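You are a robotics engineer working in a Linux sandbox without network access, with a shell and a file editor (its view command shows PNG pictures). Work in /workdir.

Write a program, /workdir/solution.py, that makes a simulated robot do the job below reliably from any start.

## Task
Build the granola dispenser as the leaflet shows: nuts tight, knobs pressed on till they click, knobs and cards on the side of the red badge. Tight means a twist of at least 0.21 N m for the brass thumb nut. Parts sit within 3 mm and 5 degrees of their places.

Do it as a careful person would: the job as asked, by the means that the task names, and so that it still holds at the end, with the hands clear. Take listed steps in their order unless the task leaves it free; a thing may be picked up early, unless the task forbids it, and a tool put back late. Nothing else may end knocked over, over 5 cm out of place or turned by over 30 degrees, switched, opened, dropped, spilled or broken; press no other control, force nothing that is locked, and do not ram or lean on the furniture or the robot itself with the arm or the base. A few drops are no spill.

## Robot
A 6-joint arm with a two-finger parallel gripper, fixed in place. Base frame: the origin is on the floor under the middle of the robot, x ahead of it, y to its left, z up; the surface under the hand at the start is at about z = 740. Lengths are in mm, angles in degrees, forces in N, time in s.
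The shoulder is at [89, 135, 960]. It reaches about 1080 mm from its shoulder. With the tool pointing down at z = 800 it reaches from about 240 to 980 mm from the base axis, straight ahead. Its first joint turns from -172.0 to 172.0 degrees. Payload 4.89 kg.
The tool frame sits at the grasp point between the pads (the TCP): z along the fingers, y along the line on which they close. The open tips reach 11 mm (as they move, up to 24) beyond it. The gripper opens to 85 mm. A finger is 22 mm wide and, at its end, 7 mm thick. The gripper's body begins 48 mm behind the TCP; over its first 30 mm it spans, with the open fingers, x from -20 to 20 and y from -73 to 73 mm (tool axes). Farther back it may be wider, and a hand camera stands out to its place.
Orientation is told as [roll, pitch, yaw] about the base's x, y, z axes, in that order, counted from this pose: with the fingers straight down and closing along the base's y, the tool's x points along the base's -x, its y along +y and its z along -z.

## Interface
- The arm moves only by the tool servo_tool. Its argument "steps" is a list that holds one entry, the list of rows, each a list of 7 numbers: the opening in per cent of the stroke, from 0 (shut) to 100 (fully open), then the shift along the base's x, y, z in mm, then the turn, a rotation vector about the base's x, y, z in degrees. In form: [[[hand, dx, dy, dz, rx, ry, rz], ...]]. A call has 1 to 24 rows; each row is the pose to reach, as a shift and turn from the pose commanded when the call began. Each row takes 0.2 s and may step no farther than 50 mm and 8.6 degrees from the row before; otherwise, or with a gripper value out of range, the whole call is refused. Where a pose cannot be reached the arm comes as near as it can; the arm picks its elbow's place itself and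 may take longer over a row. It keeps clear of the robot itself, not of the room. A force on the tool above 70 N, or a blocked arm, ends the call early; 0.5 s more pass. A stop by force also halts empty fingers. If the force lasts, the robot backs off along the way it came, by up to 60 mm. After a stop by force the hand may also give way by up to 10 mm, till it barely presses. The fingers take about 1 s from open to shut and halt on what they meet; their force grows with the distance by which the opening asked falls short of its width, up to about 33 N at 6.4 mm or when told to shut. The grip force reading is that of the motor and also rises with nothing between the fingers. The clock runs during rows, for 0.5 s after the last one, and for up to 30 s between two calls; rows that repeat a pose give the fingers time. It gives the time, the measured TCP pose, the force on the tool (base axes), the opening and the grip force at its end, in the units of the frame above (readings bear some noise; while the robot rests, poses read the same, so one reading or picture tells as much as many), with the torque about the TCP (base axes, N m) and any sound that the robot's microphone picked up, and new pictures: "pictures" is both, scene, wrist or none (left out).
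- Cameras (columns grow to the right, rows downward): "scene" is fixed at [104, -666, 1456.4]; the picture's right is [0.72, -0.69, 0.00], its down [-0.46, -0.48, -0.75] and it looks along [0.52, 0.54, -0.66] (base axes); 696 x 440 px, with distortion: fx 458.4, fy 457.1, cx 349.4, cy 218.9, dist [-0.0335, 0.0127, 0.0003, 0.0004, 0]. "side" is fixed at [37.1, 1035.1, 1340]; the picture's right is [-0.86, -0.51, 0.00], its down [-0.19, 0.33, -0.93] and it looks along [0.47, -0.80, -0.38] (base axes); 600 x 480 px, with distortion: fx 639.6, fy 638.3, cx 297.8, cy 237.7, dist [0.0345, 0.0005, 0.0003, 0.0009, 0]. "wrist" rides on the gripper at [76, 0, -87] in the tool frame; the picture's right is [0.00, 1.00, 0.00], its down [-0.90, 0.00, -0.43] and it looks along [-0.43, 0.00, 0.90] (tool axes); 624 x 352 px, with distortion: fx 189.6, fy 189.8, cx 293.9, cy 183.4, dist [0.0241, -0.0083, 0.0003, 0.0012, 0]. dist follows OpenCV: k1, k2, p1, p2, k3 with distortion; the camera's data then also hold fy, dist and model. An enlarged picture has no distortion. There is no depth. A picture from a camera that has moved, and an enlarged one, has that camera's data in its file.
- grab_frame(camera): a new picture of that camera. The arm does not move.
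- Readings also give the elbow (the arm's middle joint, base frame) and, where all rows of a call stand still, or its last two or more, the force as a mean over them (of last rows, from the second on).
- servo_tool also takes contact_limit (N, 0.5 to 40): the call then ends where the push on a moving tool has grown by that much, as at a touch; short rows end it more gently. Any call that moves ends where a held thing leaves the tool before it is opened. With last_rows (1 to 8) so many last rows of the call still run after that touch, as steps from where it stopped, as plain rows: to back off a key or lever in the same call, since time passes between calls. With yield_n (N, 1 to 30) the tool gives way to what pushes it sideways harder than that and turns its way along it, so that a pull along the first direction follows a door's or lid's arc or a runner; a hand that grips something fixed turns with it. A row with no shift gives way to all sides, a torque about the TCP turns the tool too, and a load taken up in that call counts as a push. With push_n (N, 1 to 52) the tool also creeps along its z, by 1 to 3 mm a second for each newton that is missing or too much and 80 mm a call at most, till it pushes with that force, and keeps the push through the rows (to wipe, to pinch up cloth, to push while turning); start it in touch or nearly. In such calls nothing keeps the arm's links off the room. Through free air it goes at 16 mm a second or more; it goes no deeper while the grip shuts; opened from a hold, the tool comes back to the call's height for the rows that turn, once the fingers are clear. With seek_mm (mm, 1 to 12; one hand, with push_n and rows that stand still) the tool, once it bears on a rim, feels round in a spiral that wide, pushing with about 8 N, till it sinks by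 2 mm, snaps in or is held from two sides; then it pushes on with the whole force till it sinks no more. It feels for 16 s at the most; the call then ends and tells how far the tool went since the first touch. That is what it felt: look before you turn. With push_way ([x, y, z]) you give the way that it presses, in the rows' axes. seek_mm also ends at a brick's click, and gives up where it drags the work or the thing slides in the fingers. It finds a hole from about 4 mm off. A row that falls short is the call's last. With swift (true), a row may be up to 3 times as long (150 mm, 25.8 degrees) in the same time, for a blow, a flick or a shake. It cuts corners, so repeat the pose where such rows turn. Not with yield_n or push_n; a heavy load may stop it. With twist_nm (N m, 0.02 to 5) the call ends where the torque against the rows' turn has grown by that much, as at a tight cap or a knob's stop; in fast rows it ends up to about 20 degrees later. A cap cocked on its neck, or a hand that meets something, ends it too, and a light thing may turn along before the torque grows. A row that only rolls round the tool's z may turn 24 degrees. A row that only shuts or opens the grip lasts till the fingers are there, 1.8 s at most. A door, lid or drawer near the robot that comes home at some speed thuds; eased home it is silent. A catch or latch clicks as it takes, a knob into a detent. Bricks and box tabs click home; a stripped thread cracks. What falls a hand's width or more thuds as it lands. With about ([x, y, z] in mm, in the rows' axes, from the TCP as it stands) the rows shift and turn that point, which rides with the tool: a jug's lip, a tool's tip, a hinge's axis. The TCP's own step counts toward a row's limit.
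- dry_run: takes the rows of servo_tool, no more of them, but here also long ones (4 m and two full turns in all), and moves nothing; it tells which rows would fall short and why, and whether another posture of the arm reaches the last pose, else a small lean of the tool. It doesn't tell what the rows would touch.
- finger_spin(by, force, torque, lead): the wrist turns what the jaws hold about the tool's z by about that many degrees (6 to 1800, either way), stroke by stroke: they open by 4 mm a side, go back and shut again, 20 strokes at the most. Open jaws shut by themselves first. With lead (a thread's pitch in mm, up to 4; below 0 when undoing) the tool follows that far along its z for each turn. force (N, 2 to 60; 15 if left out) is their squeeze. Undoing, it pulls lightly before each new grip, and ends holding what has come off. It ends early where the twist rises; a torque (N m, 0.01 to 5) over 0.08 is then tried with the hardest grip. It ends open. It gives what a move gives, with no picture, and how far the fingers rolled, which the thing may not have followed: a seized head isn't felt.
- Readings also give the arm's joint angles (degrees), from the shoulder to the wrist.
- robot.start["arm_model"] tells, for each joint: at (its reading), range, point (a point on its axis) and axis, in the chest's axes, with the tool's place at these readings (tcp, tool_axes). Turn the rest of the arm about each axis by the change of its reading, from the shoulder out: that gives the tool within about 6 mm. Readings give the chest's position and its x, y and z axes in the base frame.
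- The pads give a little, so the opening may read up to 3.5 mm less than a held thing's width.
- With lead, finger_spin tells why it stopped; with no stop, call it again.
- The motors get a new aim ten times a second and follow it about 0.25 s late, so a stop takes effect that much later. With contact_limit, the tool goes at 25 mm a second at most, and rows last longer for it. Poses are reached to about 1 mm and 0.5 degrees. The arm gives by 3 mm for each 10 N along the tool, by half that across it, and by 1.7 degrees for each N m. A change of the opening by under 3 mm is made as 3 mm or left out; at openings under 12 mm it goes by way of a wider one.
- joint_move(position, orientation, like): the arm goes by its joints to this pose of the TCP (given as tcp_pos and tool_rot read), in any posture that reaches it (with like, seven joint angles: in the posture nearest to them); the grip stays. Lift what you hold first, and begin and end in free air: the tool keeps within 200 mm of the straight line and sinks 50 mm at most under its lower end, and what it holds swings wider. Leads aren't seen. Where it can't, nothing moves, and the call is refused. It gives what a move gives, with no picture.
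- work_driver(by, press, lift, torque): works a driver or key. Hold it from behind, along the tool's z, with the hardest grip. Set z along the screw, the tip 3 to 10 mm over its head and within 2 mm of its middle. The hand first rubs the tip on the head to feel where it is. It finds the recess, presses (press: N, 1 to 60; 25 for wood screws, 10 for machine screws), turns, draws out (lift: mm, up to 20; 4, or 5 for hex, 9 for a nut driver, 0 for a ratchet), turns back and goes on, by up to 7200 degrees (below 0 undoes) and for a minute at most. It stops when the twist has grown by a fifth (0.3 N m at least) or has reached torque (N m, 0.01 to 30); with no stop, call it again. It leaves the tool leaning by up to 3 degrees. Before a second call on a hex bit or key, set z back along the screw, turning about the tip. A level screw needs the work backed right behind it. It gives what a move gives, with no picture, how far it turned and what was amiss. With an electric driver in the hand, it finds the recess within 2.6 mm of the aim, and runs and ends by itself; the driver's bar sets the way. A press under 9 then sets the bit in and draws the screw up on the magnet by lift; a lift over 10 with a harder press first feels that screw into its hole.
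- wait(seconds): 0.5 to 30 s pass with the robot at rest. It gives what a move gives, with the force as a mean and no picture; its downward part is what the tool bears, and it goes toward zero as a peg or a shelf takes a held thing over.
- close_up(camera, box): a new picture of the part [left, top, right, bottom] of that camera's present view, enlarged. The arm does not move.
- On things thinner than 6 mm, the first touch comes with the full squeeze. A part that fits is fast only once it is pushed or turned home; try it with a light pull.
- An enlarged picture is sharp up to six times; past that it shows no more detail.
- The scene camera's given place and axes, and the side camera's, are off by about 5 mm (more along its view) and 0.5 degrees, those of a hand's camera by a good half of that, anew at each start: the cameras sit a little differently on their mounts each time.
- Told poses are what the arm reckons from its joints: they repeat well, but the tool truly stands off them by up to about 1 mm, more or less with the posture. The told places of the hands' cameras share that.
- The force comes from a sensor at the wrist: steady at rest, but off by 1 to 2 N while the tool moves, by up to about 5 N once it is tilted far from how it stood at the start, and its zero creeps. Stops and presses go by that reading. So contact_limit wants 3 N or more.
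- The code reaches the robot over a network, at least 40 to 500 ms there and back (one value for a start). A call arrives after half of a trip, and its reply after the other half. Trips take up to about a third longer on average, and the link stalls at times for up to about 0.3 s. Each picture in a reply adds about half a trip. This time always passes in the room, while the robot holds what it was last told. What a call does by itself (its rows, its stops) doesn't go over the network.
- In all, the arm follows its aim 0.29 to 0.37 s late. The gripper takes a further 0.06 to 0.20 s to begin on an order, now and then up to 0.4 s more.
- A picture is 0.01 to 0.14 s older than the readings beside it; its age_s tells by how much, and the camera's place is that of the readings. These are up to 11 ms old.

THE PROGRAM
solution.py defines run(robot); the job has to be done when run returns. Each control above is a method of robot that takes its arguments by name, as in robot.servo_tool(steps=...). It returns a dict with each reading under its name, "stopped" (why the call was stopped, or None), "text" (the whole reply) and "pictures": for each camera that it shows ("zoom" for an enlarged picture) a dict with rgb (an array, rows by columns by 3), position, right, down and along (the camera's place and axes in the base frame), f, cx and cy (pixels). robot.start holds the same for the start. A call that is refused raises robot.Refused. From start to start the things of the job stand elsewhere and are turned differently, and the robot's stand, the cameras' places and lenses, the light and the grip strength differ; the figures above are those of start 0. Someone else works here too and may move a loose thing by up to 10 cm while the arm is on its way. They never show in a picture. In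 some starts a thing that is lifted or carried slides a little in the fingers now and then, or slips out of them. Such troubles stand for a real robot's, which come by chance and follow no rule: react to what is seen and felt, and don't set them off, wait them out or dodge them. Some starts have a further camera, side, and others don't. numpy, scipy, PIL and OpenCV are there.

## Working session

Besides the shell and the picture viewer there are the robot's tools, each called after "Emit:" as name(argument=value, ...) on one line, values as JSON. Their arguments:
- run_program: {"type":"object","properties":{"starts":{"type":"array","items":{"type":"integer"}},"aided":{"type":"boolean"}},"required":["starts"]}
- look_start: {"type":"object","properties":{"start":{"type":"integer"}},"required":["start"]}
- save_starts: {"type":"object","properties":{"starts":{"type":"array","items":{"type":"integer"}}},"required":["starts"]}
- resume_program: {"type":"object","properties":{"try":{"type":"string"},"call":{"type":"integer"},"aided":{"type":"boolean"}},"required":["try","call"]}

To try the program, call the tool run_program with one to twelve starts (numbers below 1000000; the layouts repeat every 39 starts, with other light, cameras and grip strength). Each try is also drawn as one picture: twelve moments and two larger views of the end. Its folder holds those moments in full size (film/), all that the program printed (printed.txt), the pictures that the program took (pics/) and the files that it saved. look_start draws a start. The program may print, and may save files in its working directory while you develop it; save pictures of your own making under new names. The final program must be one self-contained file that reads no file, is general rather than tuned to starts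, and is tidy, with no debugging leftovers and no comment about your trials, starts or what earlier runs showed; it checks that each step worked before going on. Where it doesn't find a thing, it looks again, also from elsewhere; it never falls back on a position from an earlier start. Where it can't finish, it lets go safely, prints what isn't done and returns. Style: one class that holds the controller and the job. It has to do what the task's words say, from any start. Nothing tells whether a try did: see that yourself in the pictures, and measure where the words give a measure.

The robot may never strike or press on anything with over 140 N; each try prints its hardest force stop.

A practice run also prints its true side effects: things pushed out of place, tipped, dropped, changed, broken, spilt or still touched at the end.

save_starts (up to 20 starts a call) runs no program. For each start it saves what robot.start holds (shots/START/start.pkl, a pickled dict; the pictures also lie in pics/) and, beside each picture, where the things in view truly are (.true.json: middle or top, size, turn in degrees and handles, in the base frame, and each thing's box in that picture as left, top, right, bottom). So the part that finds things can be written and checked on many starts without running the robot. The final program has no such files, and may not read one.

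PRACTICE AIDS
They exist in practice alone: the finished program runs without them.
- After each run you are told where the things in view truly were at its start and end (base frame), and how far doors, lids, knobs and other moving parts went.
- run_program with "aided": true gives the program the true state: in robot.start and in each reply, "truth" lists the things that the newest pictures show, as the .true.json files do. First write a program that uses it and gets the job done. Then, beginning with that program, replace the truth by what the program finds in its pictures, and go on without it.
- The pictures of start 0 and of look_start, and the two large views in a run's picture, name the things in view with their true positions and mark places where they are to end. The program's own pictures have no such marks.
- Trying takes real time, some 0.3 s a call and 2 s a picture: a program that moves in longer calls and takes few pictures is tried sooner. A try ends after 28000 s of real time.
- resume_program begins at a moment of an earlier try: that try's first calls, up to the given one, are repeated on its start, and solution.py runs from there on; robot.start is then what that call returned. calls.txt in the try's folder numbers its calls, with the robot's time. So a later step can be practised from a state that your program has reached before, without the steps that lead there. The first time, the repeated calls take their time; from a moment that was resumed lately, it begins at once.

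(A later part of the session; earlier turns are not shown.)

```bash
cd /workdir/dev && wc -l *.py && cat geo.py
```

```text
    35 EXP_drop.py
    32 an.py
   136 body.py
     8 build.py
    19 calib0.py
    35 col.py
   222 ctl.py
    41 dbg.py
    34 dims.py
    15 draw.py
   134 e1.py
    33 e2.py
   206 e3.py
    82 fall.py
    21 feas.py
   294 find.py
    26 ft.py
    20 ft2.py
    11 ft3.py
    15 ft4.py
   348 geo.py
    15 hf.py
   393 job.py
    28 leaf.py
    23 leaf2.py
    57 models.py
    12 mont.py
   190 parts.py
    33 plan.py
    23 rect.py
     8 sd.py
     7 sh2.py
     5 showsave.py
     2 sub.py
     7 sv.py
    83 t1.py
    25 t2.py
     6 t3.py
    12 t4.py
    17 t5.py
    16 t6.py
    26 t7.py
     8 t8.py
    28 t9.py
    14 tri.py
     9 truth.py
  2814 total
import functools
import itertools
from types import SimpleNamespace as Record

import cv2
import numpy as np
from scipy.spatial.transform import Rotation

X, Y, Z = np.eye(3)


# ---------------------------------------------------------------- poses (4 x 4, mm and degrees)

def pose(x=0.0, y=0.0, z=0.0, yaw=0.0):
    T = turn(Z * yaw)
    T[:3, 3] = x, y, z
    return T


def turn(rotvec, about=(0.0, 0.0, 0.0)):
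    T = np.eye(4)
    T[:3, :3] = Rotation.from_rotvec(np.radians(rotvec)).as_matrix()
    T[:3, 3] = about - T[:3, :3] @ about
    return T


def shift(vector):
    T = np.eye(4)
    T[:3, 3] = vector
    return T


def inverse(T):
    out = np.eye(4)
    out[:3, :3] = T[:3, :3].T
    out[:3, 3] = -T[:3, :3].T @ T[:3, 3]
    return out


def apply(T, points):
    return np.asarray(points, float) @ T[:3, :3].T + T[:3, 3]


def rotvec_of(T):
    return np.degrees(Rotation.from_matrix(T[:3, :3]).as_rotvec())


def yaw_of(T):
    return np.degrees(np.arctan2(T[1, 0], T[0, 0]))


def tilt_of(T):
    return np.degrees(np.arccos(np.clip(T[2, 2], -1, 1)))


def wrap(angle, period=360.0):
    return (angle + period / 2) % period - period / 2


def unit(v):
    return v / np.maximum(np.linalg.norm(v, axis=-1, keepdims=True), 1e-9)


def twisted(T, twist):
    """T moved by a small shift (mm) and turn (degrees) along its own axes."""
    return T @ shift(twist[:3]) @ turn(twist[3:])


# ---------------------------------------------------------------- shapes: edges, faces and rods

def shape(edges=(), faces=(), rods=()):
    """Edges show in pictures, faces hide them, and rods (end, end, radius) show by their outline."""
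    return Record(edges=np.reshape(edges, (-1, 2, 3)).astype(float),
                  faces=np.reshape(faces, (-1, 4, 3)).astype(float), rods=list(rods))


def join(*shapes):
    return shape(np.concatenate([s.edges for s in shapes]), np.concatenate([s.faces for s in shapes]),
                 [rod for s in shapes for rod in s.rods])


def placed(s, T):
    return shape(apply(T, s.edges), apply(T, s.faces), [(apply(T, a), apply(T, b), r) for a, b, r in s.rods])


def both(s):
    """A shape and its mirror image in x."""
    return join(s, placed(s, np.diag([-1.0, 1, 1, 1])))


def lofted(rings, marked, trim=0.0, ribs=()):
    rings = np.array(rings, float)
    after = np.roll(rings, -1, axis=1)
    inward = unit(after - rings) * trim
    edges = [np.stack([rings + inward, after - inward], 2)[list(marked)], np.stack([rings[:-1], rings[1:]], 2)[list(ribs)]]
    return shape(np.concatenate(edges), np.stack([rings[:-1], after[:-1], after[1:], rings[1:]], 2))


def square(profile, marked=(), longer=0.0, trim=3.0, ribs=()):
    """A profile of (half width, height) swept round a rectangle; edges run round it at the marked
    corners of the profile, and up it along the stretches named in ribs."""
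    return lofted([[(sx * (r + longer), sy * r, z) for sx, sy in ((1, 1), (-1, 1), (-1, -1), (1, -1))]
                   for r, z in profile], marked, trim, ribs)


def lathe(profile, marked=(), outlined=(), sides=20):
    """A profile of (radius, height) swept round z; outlined names its straight stretches."""
    a = np.arange(sides) * 2 * np.pi / sides
    grow = 1 + (np.pi / sides) ** 2 / 3
    s = lofted([np.stack([r * grow * np.cos(a), r * grow * np.sin(a), z + 0 * a], 1) for r, z in profile], marked)
    s.faces[..., :2] *= 0.98
    s.rods = [(Z * profile[i][1], Z * profile[i + 1][1], profile[i][0]) for i in outlined]
    return s


def block(xs, ys, zs, marked=(), trim=1.0):
    """A box; marked may hold 0 for the edges of its foot and 1 for those of its top."""
    rings = [[(xs[0], ys[0], z), (xs[1], ys[0], z), (xs[1], ys[1], z), (xs[0], ys[1], z)] for z in zs]
    return join(lofted(rings, marked, trim), shape(faces=rings))


def lines(*edges):
    return shape(edges)


def corners_of(s, T=np.eye(4)):
    return apply(T, np.vstack([s.edges.reshape(-1, 3), s.faces.reshape(-1, 3)]))


def middle_of(s, T=np.eye(4)):
    corners = corners_of(s, T)
    return (corners.min(0) + corners.max(0)) / 2


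def skin_of(s, count=120):
    """Points spread evenly over the shape's faces."""
    areas = np.cumsum(np.linalg.norm(np.cross(s.faces[:, 2] - s.faces[:, 0], s.faces[:, 3] - s.faces[:, 1]), axis=1))
    a, b, c, d = s.faces[np.searchsorted(areas, (np.arange(count) + 0.5) / count * areas[-1])].transpose(1, 0, 2)
    u, v = (0.15 + 0.7 * (np.arange(count)[:, None] * step % 1) for step in (0.618, 0.414))
    return (a + (b - a) * u) * (1 - v) + (d + (c - d) * u) * v


def hidden(points, eye, faces):
    """Which points have a face between them and the eye."""
    if not len(faces) or not len(points):
        return np.zeros(len(points), bool)
    rays = eye - points
    length = np.linalg.norm(rays, axis=1, keepdims=True)
    rays = rays / length
    normal = unit(np.cross(faces[:, 2] - faces[:, 0], faces[:, 3] - faces[:, 1]))
    slope = rays @ normal.T
    depth = ((faces[:, 0] * normal).sum(1) - points @ normal.T) / np.where(abs(slope) < 1e-6, 1e-6, slope)
    hit = (depth > 0.5) & (depth < length) & (abs(slope) > 1e-3)
    for i in range(4):
        inward = np.cross(normal, faces[:, (i + 1) % 4] - faces[:, i])
        hit &= points @ inward.T + depth * (rays @ inward.T) >= (faces[:, i] * inward).sum(1) - 1e-6
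    return hit.any(1)


def visible_pieces(s, eye, blockers=None, length=10.0):
    """The shape's edges and outlines, cut into short pieces, that the eye (in its frame) can see."""
    edges = list(s.edges)
    for a, b, r in s.rods:
        axis = unit(b - a)
        toward = eye - a - axis * ((eye - a) @ axis)
        near = r / max(np.linalg.norm(toward), 1.01 * r)
        for side in (-1, 1):
            out = r * (unit(toward) * near + side * np.cross(axis, unit(toward)) * np.sqrt(1 - near ** 2))
            edges.append(np.array([a + out + axis * 0.7, b + out - axis * 0.7]))
    pieces = []
    for a, b in edges:
        cuts = np.linspace(a, b, max(1, round(np.linalg.norm(b - a) / length)) + 1)
        pieces.append(np.stack([cuts[:-1], cuts[1:]], 1))
    pieces = np.concatenate(pieces)
    faces = s.faces if blockers is None else np.concatenate([s.faces, blockers])
    probes = pieces[:, :1] + (pieces[:, 1:] - pieces[:, :1]) * np.array([0.15, 0.85])[:, None]
    return pieces[~hidden(probes.reshape(-1, 3), eye, faces).reshape(-1, 2).any(1)]


# ---------------------------------------------------------------- pictures

def view_of(picture):
    """A picture with its camera's pose and a tone-evened copy for finding edges."""
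    told = np.eye(4)
    u, _, vt = np.linalg.svd(np.stack([picture['right'], picture['down'], picture['along']], 1))
    told[:3, :3], told[:3, 3] = u @ vt, picture['position']
    tone = cv2.GaussianBlur(16 * np.sqrt(picture['rgb'].astype(np.float32) + 6), (0, 0), 0.7)
    return Record(rgb=picture['rgb'], tone=tone, told=told, T=told, size=picture['rgb'].shape[1::-1],
                  f=np.array([picture['f'], picture.get('fy', picture['f'])]),
                  c=np.array([picture['cx'], picture['cy']]), dist=picture.get('dist'),
                  blockers=np.zeros((0, 4, 3)), taken=None)


def project(view, points):
    """Pixels of points; those behind the camera or far off its axis get pixels outside the picture."""
    local = apply(inverse(view.T), points)
    xy = local[..., :2] / np.maximum(local[..., 2:], 1e-3)
    if view.dist is not None:
        k1, k2, p1, p2 = view.dist[:4]
        x, y = xy[..., 0], xy[..., 1]
        r2 = np.minimum(x * x + y * y, 4.5)
        k = 1 + k1 * r2 + k2 * r2 * r2
        xy = np.stack([x * k + 2 * p1 * np.clip(x * y, -3, 3) + p2 * (r2 + 2 * np.minimum(x * x, 4.5)),
                       y * k + 2 * p2 * np.clip(x * y, -3, 3) + p1 * (r2 + 2 * np.minimum(y * y, 4.5))], -1)
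    return np.clip(xy * view.f + view.c, -1e4, 1e4)


def inside(view, pixels, border=2):
    return ((pixels >= border) & (pixels <= np.array(view.size) - 1 - border)).all(-1)


def sample(image, pixels):
    grid = np.asarray(pixels, np.float32).reshape(len(pixels), -1, 2)
    found = cv2.remap(image, grid, None, cv2.INTER_LINEAR, borderMode=cv2.BORDER_REPLICATE)
    return found.reshape(pixels.shape[:-1] + image.shape[2:])


# ---------------------------------------------------------------- fitting a shape to pictures

def edge_evidence(s, T, view, reach, length=10.0):
    """For each visible piece of edge: where the picture shows edges across it, within reach (mm)."""
    back = inverse(T)
    pieces = apply(T, visible_pieces(s, apply(back, view.T[:3, 3]), apply(back, view.blockers), length))
    ends = project(view, pieces)
    span = np.linalg.norm(ends[:, 1] - ends[:, 0], axis=1)
    keep = inside(view, ends).all(1) & (span > 1.5)
    if view.taken is not None and len(ends):
        keep &= sample(view.taken, ends.mean(1)) == 0
    pieces, ends, span = pieces[keep], ends[keep], span[keep]
    if not len(pieces):
        return None
    middle = pieces.mean(1)
    across = unit(ends[:, 1] - ends[:, 0]) @ np.array([[0, 1], [-1, 0]])
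    here = project(view, middle)
    gain = np.stack([((project(view, middle + 0.1 * e) - here) * across).sum(1) / 0.1 for e in (X, Y, Z)], 1)
    scale = np.linalg.norm(gain, axis=1)
    half = int(np.ceil(reach * np.median(scale) / 0.5)) + 4
    steps = np.arange(-half, half + 1) * 0.5
    count = int(np.clip(np.median(span) / 1.5, 4, 14))
    along = ends[:, :1] + (ends[:, 1:] - ends[:, :1]) * ((np.arange(count) + 0.5) / count)[:, None]
    profile = sample(view.tone, along[:, :, None] + across[:, None, None] * steps[:, None]).mean(1)
    change = profile[:, 2:] - profile[:, :-2]
    grey = change.mean(2, keepdims=True)
    slope = np.sqrt(grey[..., 0] ** 2 + 3 * ((change - grey) ** 2).mean(2))
    before, at, after = slope[:, :-2], slope[:, 1:-1], slope[:, 2:]
    peak = np.where((at >= before) & (at > after), at, 0)
    place = steps[2:-2] + 0.25 * (before - after) / np.minimum(before - 2 * at + after, -1e-6)
    best = np.argsort(-peak, axis=1)[:, :int(4 + reach)]
    peak, place = np.take_along_axis(peak, best, 1), np.take_along_axis(place, best, 1)
    floor = 0.8 + 3 * np.percentile(slope, 25)
    strength = peak ** 2 / (peak ** 2 + floor ** 2 + 0.04 * peak[:, :1] ** 2)
    return Record(points=middle, normal=gain / scale[:, None], offset=np.where(peak > 0, place, 0) / scale[:, None],
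                  strength=strength, weight=np.minimum(np.linalg.norm(pieces[:, 1] - pieces[:, 0], axis=1) / 8, 1) ** 0.5,
                  pixel=1 / scale)


def twist_rates(evidence, T):
    """How far each piece moves across itself for each mm and degree of a twist of the frame T."""
    normal = evidence.normal @ T[:3, :3]
    return np.hstack([normal, np.radians(np.cross(apply(inverse(T), evidence.points), normal))])


def stacked(found):
    width = max(e.offset.shape[1] for e in found)
    wide = {key: np.vstack([np.pad(getattr(e, key), ((0, 0), (0, width - e.offset.shape[1]))) for e in found])
            for key in ('offset', 'strength')}
    return Record(**wide, **{key: np.concatenate([getattr(e, key) for e in found])
                             for key in ('points', 'normal', 'weight', 'pixel')})


def agreement(evidence, moved, blur):
    """How well each piece, moved across itself so far, lies on an edge, and that edge's offset."""
    width = np.hypot(blur, 0.6 * evidence.pixel)[:, None]
    match = evidence.strength * np.exp(-0.5 * ((evidence.offset - moved[..., None]) / width) ** 2)
    best = match.argmax(-1)
    return match.max(-1), evidence.offset[np.arange(len(width)), best]


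def settle(evidence, rates, start, spread, blurs):
    """Weighted least squares on the nearest edges; spread is the expected size of each unknown."""
    x = np.array(start, float)
    for blur in blurs:
        for _ in range(4):
            match, offset = agreement(evidence, rates @ x, blur)
            w = match * evidence.weight / (0.3 ** 2 + evidence.pixel ** 2)
            x = np.linalg.solve((rates.T * w) @ rates + np.diag(1 / np.square(spread)), (rates.T * w) @ offset)
    return x, np.average(agreement(evidence, rates @ x, 0.35)[0], weights=evidence.weight)


FLAT = (0, 1, 5)


def fit(s, T, views, reach=3.0, free=FLAT, swing=3.0):
    """The pose near T (within about reach mm and swing degrees, in the free ways) that suits the views best.

    Returns the pose and the share of the visible edges that the pictures bear out."""
    free, score = list(free), 0.0
    radius = np.linalg.norm(s.edges[..., :2], axis=-1).max()
    while True:
        limits = np.array([reach] * 3 + [swing] * 3)[free]
        scope = reach + (np.radians(swing) * radius * 0.7 if max(free) > 2 else 0)
        found = [e for e in (edge_evidence(s, T, v, 1.2 * scope + 0.5) for v in views) if e]
        if sum(len(e.points) for e in found) < 4:
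            return T, 0.0
        evidence = stacked(found)
        rates = twist_rates(evidence, T)[:, free]
        last = reach <= 1.0
        count = {1: 81, 2: 13, 3: 7}.get(len(free), 5)
        blur = max(0.4, scope / max(5, count - 2))
        if last or len(free) > 4:
            x, score = settle(evidence, rates, 0 * limits, limits * 3, (blur * 1.5, blur, 0.3 if last else blur / 2))
        else:
            grid = np.array(list(itertools.product(np.linspace(-1, 1, count), repeat=len(free)))) * limits
            totals = agreement(evidence, grid @ rates.T, blur)[0] @ evidence.weight
            x, score = max((settle(evidence, rates, grid[i], limits * 3, (blur, blur / 2, 0.3))
                            for i in np.argsort(-totals)[:6]), key=lambda result: result[1])
        twist = np.zeros(6)
        twist[free] = x
        T = twisted(T, twist)
        if last:
            return T, score
        reach, swing = (1.0, min(swing, np.degrees(1 / radius))) if reach <= 4 else (reach / 3, swing / 2.5)


def fit_lying(s, T, views, reach=3.0, free=FLAT, swing=3.0):
    """As fit, but in level axes through the shape's middle."""
    frame = shift(middle_of(s, T))
    moved, score = fit(placed(s, inverse(frame) @ T), frame, views, reach, free, swing)
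    return moved @ inverse(frame) @ T, score


def proof(s, T, views):
    """How much of the shape's edge the views bear out in this pose, less a part of what they don't."""
    found = [e for e in (edge_evidence(s, T, view, 1.5) for view in views) if e]
    return sum((agreement(e, np.zeros(len(e.points)), 0.35)[0] - 0.3) @ e.weight for e in found) / len(views)


def calibration(s, T, views):
    """Fits the shape's pose and the camera's place on the hand together; returns both and the share of edges borne out."""
    correction = np.eye(4)
    for reach, blurs in ((9, (4, 3, 2)), (6, (3, 2, 1)), (3, (1, 0.6, 0.4)), (1.5, (0.5, 0.3)), (1.5, (0.4, 0.3))):
        for view in views:
            view.T = view.told @ correction
        found = [(e, view) for view in views for e in [edge_evidence(s, T, view, reach)] if e]
        rates = np.vstack([np.hstack([twist_rates(e, T), -twist_rates(e, view.T)]) for e, view in found])
        x, score = settle(stacked([e for e, _ in found]), rates, np.zeros(12), (10, 10, 10, 1, 1, 5, 5, 5, 5, 1, 1, 1), blurs)
        T, correction = twisted(T, x[:6]), twisted(correction, x[6:])
    return T, correction, score
```

```bash
cd /workdir/dev && cat parts.py
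```

```text
from geo import *


# ---------------------------------------------------------------- the kit
# A part's frame has its origin in the middle of its foot, z up and -y toward the badge's side.

PLATE_TOP, POST_TOP, STUD_TOP, STUD_X, BAY_X = 10.0, 98.0, 118.0, 115.0, 52.2
AXLE_HEIGHT, SPINDLE_END, KNOB_DEPTH = 19.2, 54.2, 11.2
PITCH, NUT_TRAVEL = 1.25, 7.6
SLOTS = pose(0, -22, 5), pose(0, 22, 5)


def stud_shape():
    return join(block((-9.7, 9.7), (-14.2, 14.2), (PLATE_TOP, 97.6), (1,), 2),
                lathe([(3.8, POST_TOP), (3.8, 109), (3.8, 117), (2.9, STUD_TOP), (0, STUD_TOP)], (2, 3), (1,), 10))


def stand_shape():
    post = placed(join(stud_shape(), lines(*[[(x, y, 14), (x, y, 95)] for x in (-9.7, 9.7) for y in (-14.4, 14.4)])), pose(STUD_X))
    rails = [block((-81, 81), (y * 31.4, y * 34.6), (PLATE_TOP, 12), (1,), 2) for y in (-1, 1)]
    badge = block((-50, 50), (-57.6, -40.6), (PLATE_TOP, 10.2), (1,))
    return join(block((-129, 129), (-59.4, 59.4), (0, 9.6), (1,), 4), both(post), badge, *rails)


def bridge_shape():
    window = placed(square([(24, 0), (24, 10)], (0, 1), trim=1), pose(BAY_X))
    hole = placed(lathe([(4.8, 0), (4.8, 10)], (1,), sides=10), pose(STUD_X))
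    top = [[(a, b, 9.9), (c, b, 9.9), (c, d, 9.9), (a, d, 9.9)]
           for a, b, c, d in ((0, -24, 28, 24), (76.4, -24, 128, 24), (0, 24, 128, 36), (0, -36, 128, -24))]
    return join(square([(36, 0), (36, 10)], (1,), 92, 1), both(join(window, hole, shape(faces=top))))


def housing_shape():
    out, inn, top, slot = 28.7, 25.0, 61.0, 4.45
    walls, edges = [block((inn, out), (-out, out), (7.1, top))], [[(r, 1 - r, top), (r, r - 1, top)] for r in (out, inn)]
    for y in (-1, 1):
        walls += [block((9, out), (y * inn, y * out), (7.1, top)), block((slot, out), (y * inn, y * out), (7.1, 53.6))]
        edges.append([(out, y * out, 11), (out, y * out, top - 1)])
        for r in (out, inn):
            edges += [[(9.5, y * r, top), (r - 1, y * r, top)], [(slot, y * r, 29.6), (slot, y * r, 52.6)],
                      [(9, y * r, top), (slot, y * r, 53.6)], [(0, y * r, 28.6), (4, y * r, 28.6)]]
    foot = square([(21, 0), (24.1, 0), (24.1, 7.1), (out, 7.1), (out, 28.6), (inn, 28.6), (inn, 10.5), (21, 10.5), (21, 0)],
                  (0, 1, 3, 7))
    return join(both(join(*walls, lines(*edges))), foot)


def wheel_shape(whole=True):
    """The wheel, or only its collar and spindle, which look the same however it is turned on its axle."""
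    blade = join(block((3, 20.9), (-1.1, 1.1), (-22.2, 22.2)),
                 lines(*[[(20.9, y, -21), (20.9, y, 21)] for y in (-1.1, 1.1)],
                       *[[(8, y, z), (20, y, z)] for y in (-1.1, 1.1) for z in (-22.2, 22.2)]))
    rest = [lathe([(0, -33), (4, -33), (4, -22.2), (4, 22.2), (4, 31)], (1,), (1, 3), 12)]
    rest += [placed(blade, pose(yaw=60 * i)) for i in range(6)]
    spindle = lathe([(4, 31), (8, 31), (8, 43), (4, 43), (4, SPINDLE_END - 0.8), (3.2, SPINDLE_END), (0, SPINDLE_END)],
                    (1, 2, 5), (1, 3), 12)
    return placed(join(spindle, *rest * whole), pose(z=AXLE_HEIGHT) @ turn(X * 90))


def pocket_shape():
    cheek = join(block((28.2, 30.7), (-53.6, -46), (73, 98), (1,), 0.3),
                 lines([(30.7, -53.6, 74), (30.7, -53.6, 97)], [(28.2, -53.6, 77), (28.2, -53.6, 97)],
                       [(0, -53.6, 73), (30, -53.6, 73)], [(0, -53.6, 76), (27, -53.6, 76)]))
    return join(both(cheek), block((-30.7, 30.7), (-53.6, -46), (73, 76)))


def hopper_shape():
    glass = square([(16.7, 0), (19.7, 0), (19.7, 13.4), (46, 38.3), (46, 104.1), (42.9, 104.1), (42.9, 38.3)], range(7), trim=5, ribs=(1, 2, 3))
    return join(shape(glass.edges), pocket_shape())


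def card_shape():
    return join(block((-26.2, 26.2), (-1.4, 1.4), (0, 52), (0, 1)),
                both(lines(*[[(26.2, y, 2), (26.2, y, 50)] for y in (-1.4, 1.4)])))


def holder_shape(slots=SLOTS):
    return join(block((-33.8, 33.8), (-35.6, 35.6), (0, 22), (0, 1)), *[placed(card_shape(), slot) for slot in slots])


def grip(width, low, opening, yaws, x=0.0, y=0.0, cost=0.0):
    """A way to hold a part: its width there, the height of the finger tips and the hand's turns over (x, y)."""
    return [Record(width=width, low=low, opening=opening, T=pose(x, y, 0, yaw), cost=cost) for yaw in yaws]


def wall_grips(width, low, opening, out, sides):
    """Ways to pinch the walls on these sides, which stand so far out from the middle."""
    return [way for side in sides for way in grip(width, low, opening, (side, side + 180), *apply(pose(yaw=side), Y * out)[:2])]


def pinch(width, middle, opening, yaws, toward=Z, spread=180):
    """Ways to hold a part round this point however it lies, with the hand within spread degrees of that side."""
    return [Record(width=width, opening=opening, T=pose(*middle, yaw), toward=unit(toward), least=np.cos(np.radians(spread + 1)))
            for yaw in yaws]


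def wall_pinches(width, height, opening, out, sides):
    return [way for side in sides for way in pinch(width, apply(pose(yaw=side), (0, out, height)), opening, (side, side + 180), Z, 60)]


def kind(form, boxes, period=360, grips=(), depth=0.0, pinches=()):
    """boxes (half x, half y, foot, top, middle x, middle y) enclose the part; it looks the same after a turn by
    period (0: after any); depth is how far it slides into its seat. Grips are for building it in, pinches for
    setting it upright or aside."""
    return Record(shape=form, boxes=[tuple(b) + (0, 0)[len(b) - 4:] for b in boxes], period=period, grips=grips,
                  depth=depth, pinches=pinches)


FOUR, TWO, ROUND = (0, 90, 180, 270), (0, 180), range(0, 360, 15)
KINDS = {
    'stand': kind(stand_shape(), [(130, 60, 0, 13)] + [(10, 15, 0, STUD_TOP, x, 0) for x in (-STUD_X, STUD_X)]),
    'stud': kind(stud_shape(), [(4, 4, POST_TOP, STUD_TOP)], 0),
    'leaflet': kind(None, [(213, 115 - y / 2, 0, min(270, 36 + 1.73 * y), 0, 112 + y / 2) for y in range(0, 150, 15)]),
    'catcher': kind(square([(28.9, 2.8), (28.9, 16.9), (25.9, 16.9), (25.9, 4.5), (0, 4.5)], range(3), 73.5, 5),
                    [(102.5, 29, 0, 17)], 180,
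                    [g for x in (-15, 0, 15) for g in grip(58, 6.5, 74, TWO, x, cost=abs(x) / 5)], 107,
                    [p for x in (0, -30, 30) for p in pinch(58, (x, 0, 10), 74, TWO, Z, 45)]),
    'bridge': kind(bridge_shape(), [(128, 36, 0, 10)], 180, grip(72, 1.8, 85, TWO), 20,
                   [p for x in (0, -30, 30) for p in pinch(72, (x, 0, 5), 85, TWO, Z, 45)]),
    'nut': kind(lathe([(4.2, 0), (6, 0), (6, 5.7), (13.85, 5.7), (13.85, 17.3), (4.2, 17.3), (4.2, 0)], range(6), (1, 3), 16),
                [(13, 13, 0, 17.5)], 0, grip(28, 6, 42, ROUND), 2.4, pinch(28, Z * 11.5, 40, ROUND)),
    'chute': kind(square([(16.8, 0), (23.7, 11.5), (23.7, 22.4), (29, 22.4), (29, 36.3), (25.9, 36.3), (24.9, 35.1),
                          (24.9, 26.4), (19.9, 26.4), (19.9, 11.5), (15.2, 0)], (0, 1, 3, 4, 5, 6, 7, 8, 10), ribs=(0, 1, 3)),
                  [(29, 29, 0, 36.3)], 90, grip(58, 24.5, 72, FOUR), 22.4, pinch(58, Z * 29.4, 72, FOUR)),
    'housing': kind(housing_shape(), [(28.7, 28.7, 0, 61)], 180, grip(57.4, 42, 72, TWO) + grip(57.4, 38, 72, (90, 270)), 7.1,
                    pinch(57.4, Z * 42, 72, FOUR) + pinch(57.4, Z * 24, 72, FOUR)),
    'wheel': kind(wheel_shape(), [(21, 22.5, 0, 38.4), (8, 44, 11, 27.5, 0, -11)], 360,
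                  grip(16, 10, 30, (90, 270), y=-45.5), 50, pinch(16, (0, -39, AXLE_HEIGHT), 30, (90, 270), Z - Y, 45)),
    'knob': kind(lathe([(4.2, 12), (4.2, 0), (17, 0), (17, 18.2), (15, 20.3), (0, 20.3)], (1, 2, 3, 4), (2,), 16),
                 [(16, 16, 0, 20.3)], 0, grip(34.5, 2, 48, ROUND), KNOB_DEPTH, pinch(34.5, Z * 9.5, 46, ROUND)),
    'seal': kind(square([(24.2, 0), (24.2, 6.3), (29, 6.3), (29, 15.2), (21.8, 15.2), (20.6, 13.9), (20.6, 0), (24.2, 0)], (0, 2, 3, 5, 6)),
                 [(29, 29, 0, 15.2)], 90, grip(58, 7.5, 72, FOUR), 6.3,
                 pinch(58, Z * 10.7, 70, FOUR) + wall_pinches(8, 8, 22, 25, FOUR)),
    'hopper': kind(hopper_shape(), [(46, 46, 25, 104), (24, 24, 0, 25), (31, 4, 73, 98, 0, -50)], 360,
                   wall_grips(3, 80, 26, 44.5, (0, 90, 270)), 13.4,
                   wall_pinches(3, 90, 24, 44.5, (0, 90, 270)) + pinch(39.4, Z * 6, 54, FOUR, -Z, 60)),
    'card': kind(card_shape(), [(26.5, 1.5, 0, 52)], 360, grip(3, 34, 20, TWO), 29,
                 pinch(3, Z * 42, 20, TWO, Z, 60) + pinch(52.4, Z * 40, 62, (90, 270))),
    'holder': kind(holder_shape(), [(34, 36, 0, 22)]),
    'lid': kind(join(square([(0, 0), (42.6, 0), (42.6, 7.1), (45.4, 7.1), (45.4, 10.3), (0, 10.3)], (1, 3, 4), trim=5),
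                     lathe([(11.9, 10.3), (11.9, 27.3), (10, 29.5), (0, 29.5)], (0, 1, 2), (0,), 16)),
                [(45.5, 45.5, 0, 10.4), (11, 11, 10, 29.5)], 90, grip(23.8, 12.5, 40, ROUND), 7.1,
                pinch(23.8, Z * 22, 40, ROUND, Z, 30)),
}


def thing_of(name, T, **more):
    """A thing in the room; home is the step that built it in, and doubtful tells that it has to be looked for."""
    known = dict(shape=KINDS[name].shape, boxes=KINDS[name].boxes) if name in KINDS else {}
    colour = dict(colour=KIT[name][1][0][0]) if name in KIT else {}
    return Record(kind=name, T=T, home=None, doubtful=False, **known | colour | more)


def spots(x, y, z):
    return [(a * x, b * y, z) for a in (-1, 1) for b in (-1, 1)]


# Colours are bounds on brightness, red over green and green over blue, as logarithms against the table's.
DARK, PALE = ((-9, -0.2, -0.2), (-0.45, 0.2, 0.2)), ((-0.4, -0.13, -0.13), (9, 0.13, 0.13))
RED, ORANGE = ((-9, 0.3, -0.2), (0.1, 9, 0.25)), ((-9, 0.2, 0.2), (0.2, 9, 9))
BRASS, WOOD = ((-9, -0.1, 0.2), (9, 0.45, 9)), ((-0.9, 0.08, 0.1), (0.1, 0.45, 0.5))
GREEN, TEAL = ((-9, -9, 0.2), (0.2, -0.15, 9)), ((-9, -9, -0.25), (0, -0.15, 0.2))

# How many of each kind there are, and the colours that it shows at which of its points.
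KIT = {
    'stand': (1, [(RED, [(x, -49, 10.2) for x in (-42, -34, 34, 42)])]),
    'catcher': (1, [(DARK, spots(50, 10, 4.5))]),
    'bridge': (1, [(WOOD, spots(90, 20, 10))]),
    'nut': (2, [(BRASS, spots(6.4, 6.4, 17.3))]),
    'chute': (2, [(DARK, spots(22.4, 10, 26.4) + spots(10, 22.4, 26.4))]),
    'housing': (2, [(PALE, spots(26.8, 15, 61) + spots(17, 26.8, 61))]),
    'wheel': (2, [(ORANGE, spots(9, 12, 22))]),
    'knob': (2, [(DARK, spots(7, 7, 20.3))]),
    'seal': (2, [(GREEN, spots(25.4, 12, 15.2) + spots(12, 25.4, 15.2))]),
    'hopper': (2, [(PALE, spots(30, 30, 30))]),
    'holder': (1, [(colour, apply(slot, spots(20, 0.7, 52) + spots(22, 0, 48))) for colour, slot in zip((ORANGE, TEAL), SLOTS)]),
    'lid': (2, [(DARK, spots(28, 28, 10.3))]),
}

# The leaflet's steps: the part, its side as seen from the badge (-1 left, 1 right), what it goes on, and where on that.
STEPS = [('catcher', 0, 'stand', pose(z=11)), ('bridge', 0, 'stand', pose(z=POST_TOP))] + [
    (name, side, on, pose(side * x) @ place) for name, on, x, place in (
        ('nut', 'stud', 0, pose(z=STUD_TOP - 2.4)),
        ('chute', 'bridge', BAY_X, pose(z=-12.4)),
        ('housing', 'chute', 0, pose(z=28.9)),
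        ('wheel', 'housing', 0, pose(z=32.6 - AXLE_HEIGHT)),
        ('knob', 'wheel', 0, pose(0, KNOB_DEPTH - SPINDLE_END, AXLE_HEIGHT) @ turn(X * 90)),
        ('seal', 'housing', 0, pose(z=54.7)),
        ('hopper', 'seal', 0, pose(z=1.8)),
        ('card', 'hopper', 0, pose(0, -48.3, 76)),
        ('lid', 'hopper', 0, pose(z=97))) for side in (-1, 1)]
```

```bash
cd /workdir/dev && cat find.py
```

```text
from body import *


# ---------------------------------------------------------------- finding things on the table

CELL, LAYER, BINS = 2.5, 4.0, 8
PLAN_CORNER, PLAN_SIZE = (250, -900), (362, 720)


def slopes(view):
    """How fast and in which direction the picture changes at each pixel, and what its grain accounts for."""
    grey = view.tone.mean(2, keepdims=True)
    planes = np.dstack([grey, view.tone - grey])
    gx, gy = (cv2.Sobel(planes, -1, *order) / 8 for order in ((1, 0), (0, 1)))
    xx, xy, yy = (gx * gx).sum(2), (gx * gy).sum(2), (gy * gy).sum(2)
    slope = np.sqrt(xx + yy)
    return slope, np.arctan2(2 * xy, xx - yy) / 2, 0.6 + 2.5 * np.percentile(slope, 30)


def edge_rays(view):
    """For each pixel on an edge: its ray, the ray one pixel further along the edge, and how clear the edge is."""
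    slope, angle, floor = slopes(view)
    pixels = np.dstack(np.meshgrid(np.arange(view.size[0]), np.arange(view.size[1])))
    across = np.dstack([np.cos(angle), np.sin(angle)])
    keep = (slope > 0.6 * floor) & (slope >= sample(slope, pixels + across)) & (slope >= sample(slope, pixels - across))
    if view.taken is not None:
        keep &= view.taken == 0
    order = np.argsort(slope[keep])
    slope, pixels, across = slope[keep][order], pixels[keep][order], across[keep][order]
    return rays_of(view, pixels), rays_of(view, pixels + across @ [[0, 1], [-1, 0]]), slope ** 2 / (slope ** 2 + floor ** 2)


def rays_of(view, pixels):
    return np.c_[(pixels - view.c) / view.f, np.ones(len(pixels))] @ view.T[:3, :3].T


def landing(view, rays, height):
    """Where these rays meet the level at that height."""
    return view.T[:2, 3] + rays[:, :2] * (height - view.T[2, 3]) / np.minimum(rays[:, 2:], -0.05)


def edge_layer(views, rays, height, corner, size):
    """A plan of the level at this height: for each direction, how well the views agree on an edge in each cell."""
    total, count = np.zeros((*size, BINS), np.float32), np.zeros(size, np.float32)
    for view, (first, second, strength) in zip(views, rays):
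        frame = (landing(view, rays_of(view, np.array([(0, 0), (1, 0), (1, 1), (0, 1)]) * view.size), height) - corner) / CELL
        low, high = (np.clip(end, 0, size).astype(int) for end in (frame.min(0), frame.max(0)))
        if (high - low).min() < 3:
            continue
        seen = cv2.fillConvexPoly(np.zeros(high - low, np.float32), np.int32(frame - low)[:, ::-1].copy(), 1)
        at = landing(view, first, height)
        along = landing(view, second, height) - at
        cell = np.rint((at - corner) / CELL).astype(int) - low
        keep = ((cell >= 0) & (cell < high - low)).all(1)
        direction = np.arctan2(along[keep, 1], along[keep, 0]) * BINS / np.pi
        marks = np.zeros((*seen.shape, BINS), np.float32)
        for step in (-0.3, 0.3):
            marks[(*cell[keep].T, np.rint(direction + step).astype(int) % BINS)] = strength[keep]
        window = np.s_[low[0]:high[0], low[1]:high[1]]
        total[window] += 0.35 * marks + 0.65 * cv2.dilate(marks, np.ones((3, 3)))
        count[window] += seen
    total /= np.maximum(count, min(len(views), 1.5))[..., None]
    total -= cv2.blur(total.mean(2), (5, 5))[..., None]
    return np.ascontiguousarray((100 * total).astype(np.int16).transpose(2, 0, 1))


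def edge_volume(views, corner, size, height):
    """The plans of all levels up to this height, by direction, level and cell."""
    rays = [edge_rays(view) for view in views]
    return np.stack([edge_layer(views, rays, corner[2] + z, corner[:2], size) for z in np.arange(0, height + LAYER, LAYER)], 1)


def template(s):
    """Points (x, y, z, direction) on the shape's more or less level edges as seen from above."""
    pieces = visible_pieces(s, Z * 3000, length=6)
    pieces = pieces[abs(unit(pieces[:, 1] - pieces[:, 0])[:, 2]) < 0.55]
    pieces = pieces[np.linspace(0, len(pieces) - 1, min(len(pieces), 72)).astype(int)]
    along = pieces[:, 1] - pieces[:, 0]
    return np.c_[pieces.mean(1), np.arctan2(along[:, 1], along[:, 0])]


def candidates(s, period, volume, corner, allowed, count):
    """The scores and poses, on the allowed levels and cells, at which the plans best show this shape."""
    points, (levels, *size) = template(s), allowed.shape
    radius = np.linalg.norm(points[:, :2], axis=1).max()
    yaws = np.arange(0, period or 1, np.degrees(1.3 * CELL / radius))
    best, which = np.zeros(allowed.shape, np.int16), np.zeros(allowed.shape, np.int16)
    for index, yaw in enumerate(yaws):
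        total = np.zeros_like(best)
        steps = np.rint(apply(pose(yaw=yaw), points[:, :3]) / (CELL, CELL, LAYER)).astype(int).tolist()
        for (i, j, k), direction in zip(steps, np.rint((points[:, 3] + np.radians(yaw)) * BINS / np.pi).astype(int) % BINS):
            total[:, max(0, -i):size[0] - max(0, i), max(0, -j):size[1] - max(0, j)] += \
                volume[direction, k:k + levels, max(0, i):size[0] + min(0, i), max(0, j):size[1] + min(0, j)]
        which[total > best] = index
        np.maximum(best, total, out=best)
    level, best = (allowed * best).argmax(0), np.float32((allowed * best).max(0) / 100 / len(points))
    peaks = np.argwhere((best == cv2.dilate(best, np.ones((9, 9)))) & (best > 0.15))
    return [(best[i, j], pose(*corner + (CELL * i, CELL * j, LAYER * level[i, j]), yaws[which[level[i, j], i, j]]))
            for i, j in peaks[np.argsort(-best[tuple(peaks.T)])[:count]]]


def tint_of(rgb):
    """Colours as logarithms: brightness, red over green and green over blue."""
    return np.log(np.asarray(rgb, np.float32) + 8) @ np.array([[1 / 3, 1, 0], [1 / 3, -1, 1], [1 / 3, 0, -1]], np.float32)


def bare_masks(views):
    """For each view, where it shows bare table: wide smooth stretches of the commonest light colour."""
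    tints = [tint_of(cv2.blur(view.rgb, (5, 5))) for view in views]
    some = np.vstack([tint[::8, ::8].reshape(-1, 3) for tint in tints])
    table = np.median(some[some[:, 0] >= np.percentile(some[:, 0], 55)], axis=0)
    masks = []
    for view, tint in zip(views, tints):
        slope, _, floor = slopes(view)
        plain = (slope < floor) & ((abs(tint - table)[..., 1:].max(2) < 0.1) | (view.rgb.max(2) > 250))
        _, label, stats, _ = cv2.connectedComponentsWithStats(cv2.erode(np.uint8(plain), np.ones((3, 3))), connectivity=4)
        masks.append(cv2.dilate(np.uint8((label > 0) & (stats[label, cv2.CC_STAT_AREA] > 5000)), np.ones((5, 5))))
    return masks


def showing(views, point, count=4):
    """The nearest views that have this point in them."""
    seeing = [view for view in views if inside(view, project(view, point), 10)]
    return sorted(seeing, key=lambda view: np.linalg.norm(view.T[:3, 3] - point))[:count]


def tints_at(points, views):
    """The colours that the views show at these points, against the light parts of each picture."""
    found = [np.zeros((0, 3))]
    for view in views:
        pixels = project(view, points)
        all_over = tint_of(view.rgb[::12, ::12].reshape(-1, 3))
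        table = np.median(all_over[all_over[:, 0] >= np.percentile(all_over[:, 0], 70)], axis=0)
        found.append((tint_of(sample(view.rgb, pixels)) - table)[inside(view, pixels)])
    return np.vstack(found)


def colour_share(colour, points, views):
    tints = tints_at(points, views)
    return ((tints > colour[0]) & (tints < colour[1])).all(1).sum() / max(len(tints), 1)


def pocket_merit(T, views):
    """How much the front of a hopper in this pose looks like its pocket, which is beige."""
    points = [(x, y, 76) for x in range(-28, 29, 8) for y in (-52, -50, -48)] + [(x, -50, z) for x in (-29.5, 29.5) for z in (82, 90, 97)]
    warmth = tints_at(apply(T, points), views)[:, 1:].sum(1)
    return np.clip(warmth, -0.05, 0.15).sum() / max(len(warmth), 20) + 0.1 * fit(pocket_shape(), T, views, 1.0, (1,))[1]


def facing(name, T, views):
    """T turned so that the badge, the orange card or the pocket is in front, and how well the colours suit it."""
    if name == 'hopper':
        T = max((T @ pose(yaw=yaw) for yaw in FOUR), key=lambda T: pocket_merit(T, views))
    options = [T, T @ pose(yaw=180)] if name in ('stand', 'holder') else [T]
    shares = [max(colour_share(colour, apply(T, points), views) for colour, points in KIT[name][1]) for T in options]
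    return options[np.argmax(shares)], max(shares)


def examine(name, T, views):
    """A candidate's pose, refined, and its merit; the merit is 0 if its colours or edges are wrong."""
    views = showing(views, apply(T, Z * KINDS[name].boxes[0][3] / 2))
    if facing(name, T, views)[1] < 0.15:
        return T, 0.0
    T, score = fit(KINDS[name].shape, T, views, 4, FLAT if KINDS[name].period else (0, 1), 4)
    T, share = facing(name, T, views)
    return T, (score + 0.2 * share) * (score > 0.25 and share > 0.25)


def overlap(one, other):
    return gaps(moved_balls(one.T, part_balls(one.kind)), boxes_of([other])).min() < -4 or \
        np.linalg.norm(one.T[:3, 3] - other.T[:3, 3]) < 22


def detect(views, wanted, corner, allowed):
    """Finds up to so many standing things of each wanted kind on the allowed cells."""
    volume, options = edge_volume(views, corner, allowed.shape, STUD_TOP), []
    for name, count in wanted.items():
        for score, T in candidates(KINDS[name].shape, KINDS[name].period, volume, corner, allowed[None], count + 5):
            T, merit = examine(name, T, views)
            if merit and score + merit > 0.75:
                options.append(thing_of(name, T, merit=score + merit))
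    found = []
    for thing in sorted(options, key=lambda thing: -thing.merit):
        if sum(other.kind == thing.kind for other in found) < wanted[thing.kind] and \
                not any(overlap(thing, other) or overlap(other, thing) for other in found):
            found.append(thing)
    return found


def discount(view, known):
    """Tells the view what these things hide, and which of its edges are theirs."""
    view.blockers = np.concatenate([apply(view.hand, view.fingers)] + [apply(t.T, t.shape.faces) for t in known])
    view.taken = np.zeros(view.size[::-1], np.uint8)
    for thing in known:
        ends = project(view, visible_pieces(placed(thing.shape, thing.T), view.T[:3, 3], view.blockers))
        width = 3 * view.f[0] / np.linalg.norm(view.T[:3, 3] - thing.T[:3, 3])
        cv2.polylines(view.taken, list(np.int32(np.rint(ends))), False, 1, int(2 + width))
    return view


def laid(s, tilt, spin=0):
    """The pose of a shape that lies tilted so, with its middle over the origin and its lowest point at height 0."""
    T = turn(X * tilt) @ pose(yaw=spin)
    return shift(-np.r_[middle_of(s, T)[:2], corners_of(s, T)[:, 2].min()]) @ T


def colour_on(thing, T, views):
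    """The share of the thing's colour on what the views show of it in this pose."""
    skin, faces = apply(T, skin_of(thing.shape)), apply(T, thing.shape.faces)
    return np.mean([colour_share(thing.colour, skin[~hidden(skin, view.T[:3, 3], np.concatenate([faces, view.blockers]))], [view])
                    for view in views])


def lying(thing, views, corner, allowed, floor):
    """The poses, standing or fallen, in which the views may show this thing, the likeliest first."""
    form, period, options, found = KINDS[thing.kind].shape, KINDS[thing.kind].period, [], []
    tilts = range(0, 181, 15) if KINDS[thing.kind].pinches else (0,)
    lies = [(laid(form, tilt, spin), 360 if tilt % 180 else period)
            for tilt in tilts for spin in range(0, (tilt % 180 and period) or 1, 90)]
    height = max(corners_of(form, lie)[:, 2].max() for lie, _ in lies) + LAYER * len(allowed)
    volume = edge_volume(views, corner, allowed.shape[1:], height)
    for lie, turns in lies:
        options += [(score + 0.1 * (lie[2, 2] > 0.99), T @ lie)
                    for score, T in candidates(placed(form, lie), turns, volume, corner, allowed, 4)]
    for _, T in sorted(options, key=lambda option: -option[0]):
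        seeing = showing(views, middle_of(form, T))
        if len(found) < 24 and seeing and colour_on(thing, T, seeing) > 0.12:
            T, share = fit_lying(form, fit_lying(form, T, seeing, 4, FLAT, 5)[0], seeing, 3, range(6), 5)
            colour, sunk = colour_on(thing, T, seeing), max(0, floor - 1.5 - corners_of(form, T)[:, 2].min())
            found.append(Record(T=T, share=share, colour=colour, merit=proof(form, T, seeing) * min(1, 2 * colour) / (1 + sunk / 4)))
    return sorted(found, key=lambda option: -option.merit)


def plan_points(corner, size, z=0.0):
    return corner + np.dstack([*np.meshgrid(*(CELL * np.arange(n) for n in size), indexing='ij'), np.full(size, z)])


def seen_bare(views, masks, points):
    """Through which of these points some view sees bare table."""
    bare = np.zeros(points.shape[:-1], bool)
    for view, mask in zip(views, masks):
        pixels = project(view, points)
        bare |= inside(view, pixels) & (sample(mask, pixels) > 0)
    return bare


def table_top(bare):
    """The cells within the outline of the widest bare stretch."""
    _, label, stats, _ = cv2.connectedComponentsWithStats(np.uint8(bare))
    widest = label == 1 + np.argmax(stats[1:, cv2.CC_STAT_AREA])
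    return cv2.fillConvexPoly(np.zeros(bare.shape, np.uint8), cv2.convexHull(cv2.findNonZero(np.uint8(widest))), 1) > 0


def grown(cells, margin):
    return cv2.dilate(np.uint8(cells), np.ones((1 + 2 * round(margin / CELL),) * 2)) > 0


def find_leaflet(bare, corner, near):
    """The leaflet near this point, told by its foot: covered table, with bare table before it and at its ends."""
    offsets = plan_points(np.array([-250, -250, 0]), (201, 201))[::2, ::2]
    cells = plan_points(corner, bare.shape)[::2, ::2]
    allowed, found = np.linalg.norm(cells - near, axis=2) < 450, []
    for yaw in range(360):
        x, y = apply(pose(yaw=-yaw), offsets).transpose(2, 0, 1)[:2]
        under, before, beside = (abs(x) < 208) & (abs(y - 24) < 20), (abs(x) < 208) & (abs(y + 6) < 10), (abs(abs(x) - 226) < 14) & (abs(y - 24) < 20)
        kernel = before / before.sum() + beside / beside.sum() / 2 - 1.5 * under / under.sum()
        score = cv2.filter2D(np.float32(bare[::2, ::2]), -1, kernel, borderType=cv2.BORDER_CONSTANT) * allowed
        found.append((score.max(), pose(*cells.reshape(-1, 3)[score.argmax()], yaw)))
    score, T = max(found, key=lambda item: item[0])
    return [thing_of('leaflet', T)] if score > 0.9 else []


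def covered(things, corner, size, margin, above=-np.inf):
    """The cells that lie under these things (what of them reaches above that height) or within the margin of them."""
    cover = np.zeros(size, np.uint8)
    for thing in things:
        for hx, hy, foot, top, x, y in thing.boxes:
            box = apply(thing.T, list(itertools.product((x - hx, x + hx), (y - hy, y + hy), (foot, top))))
            if box[:, 2].max() > above:
                cv2.fillConvexPoly(cover, cv2.convexHull(np.int32(np.rint((box - corner) / CELL))[:, 1::-1].copy()), 1)
    return grown(cover, margin)


def strangers(views, masks, unexplained, corner):
    """Boxes round whatever else stands on the table, as high as the views leave room for."""
    _, label, stats, _ = cv2.connectedComponentsWithStats(cv2.morphologyEx(np.uint8(unexplained), cv2.MORPH_OPEN, np.ones((9, 9))))
    found = []
    for index in range(1, len(stats)):
        points = corner + CELL * np.pad(np.argwhere(label == index), ((0, 0), (0, 1)))
        columns = points[::1 + len(points) // 400] + np.arange(10, 290, 20)[:, None, None] * Z
        heights = 10 + 20 * np.cumprod(~seen_bare(views, masks, columns), axis=0).sum(0)
        (x, y), size, yaw = cv2.minAreaRect(np.float32(points[:, :2]))
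        found.append(thing_of('stranger', pose(x, y, corner[2], yaw), boxes=[(size[0] / 2, size[1] / 2, 0, np.percentile(heights, 75), 0, 0)]))
    return found
```

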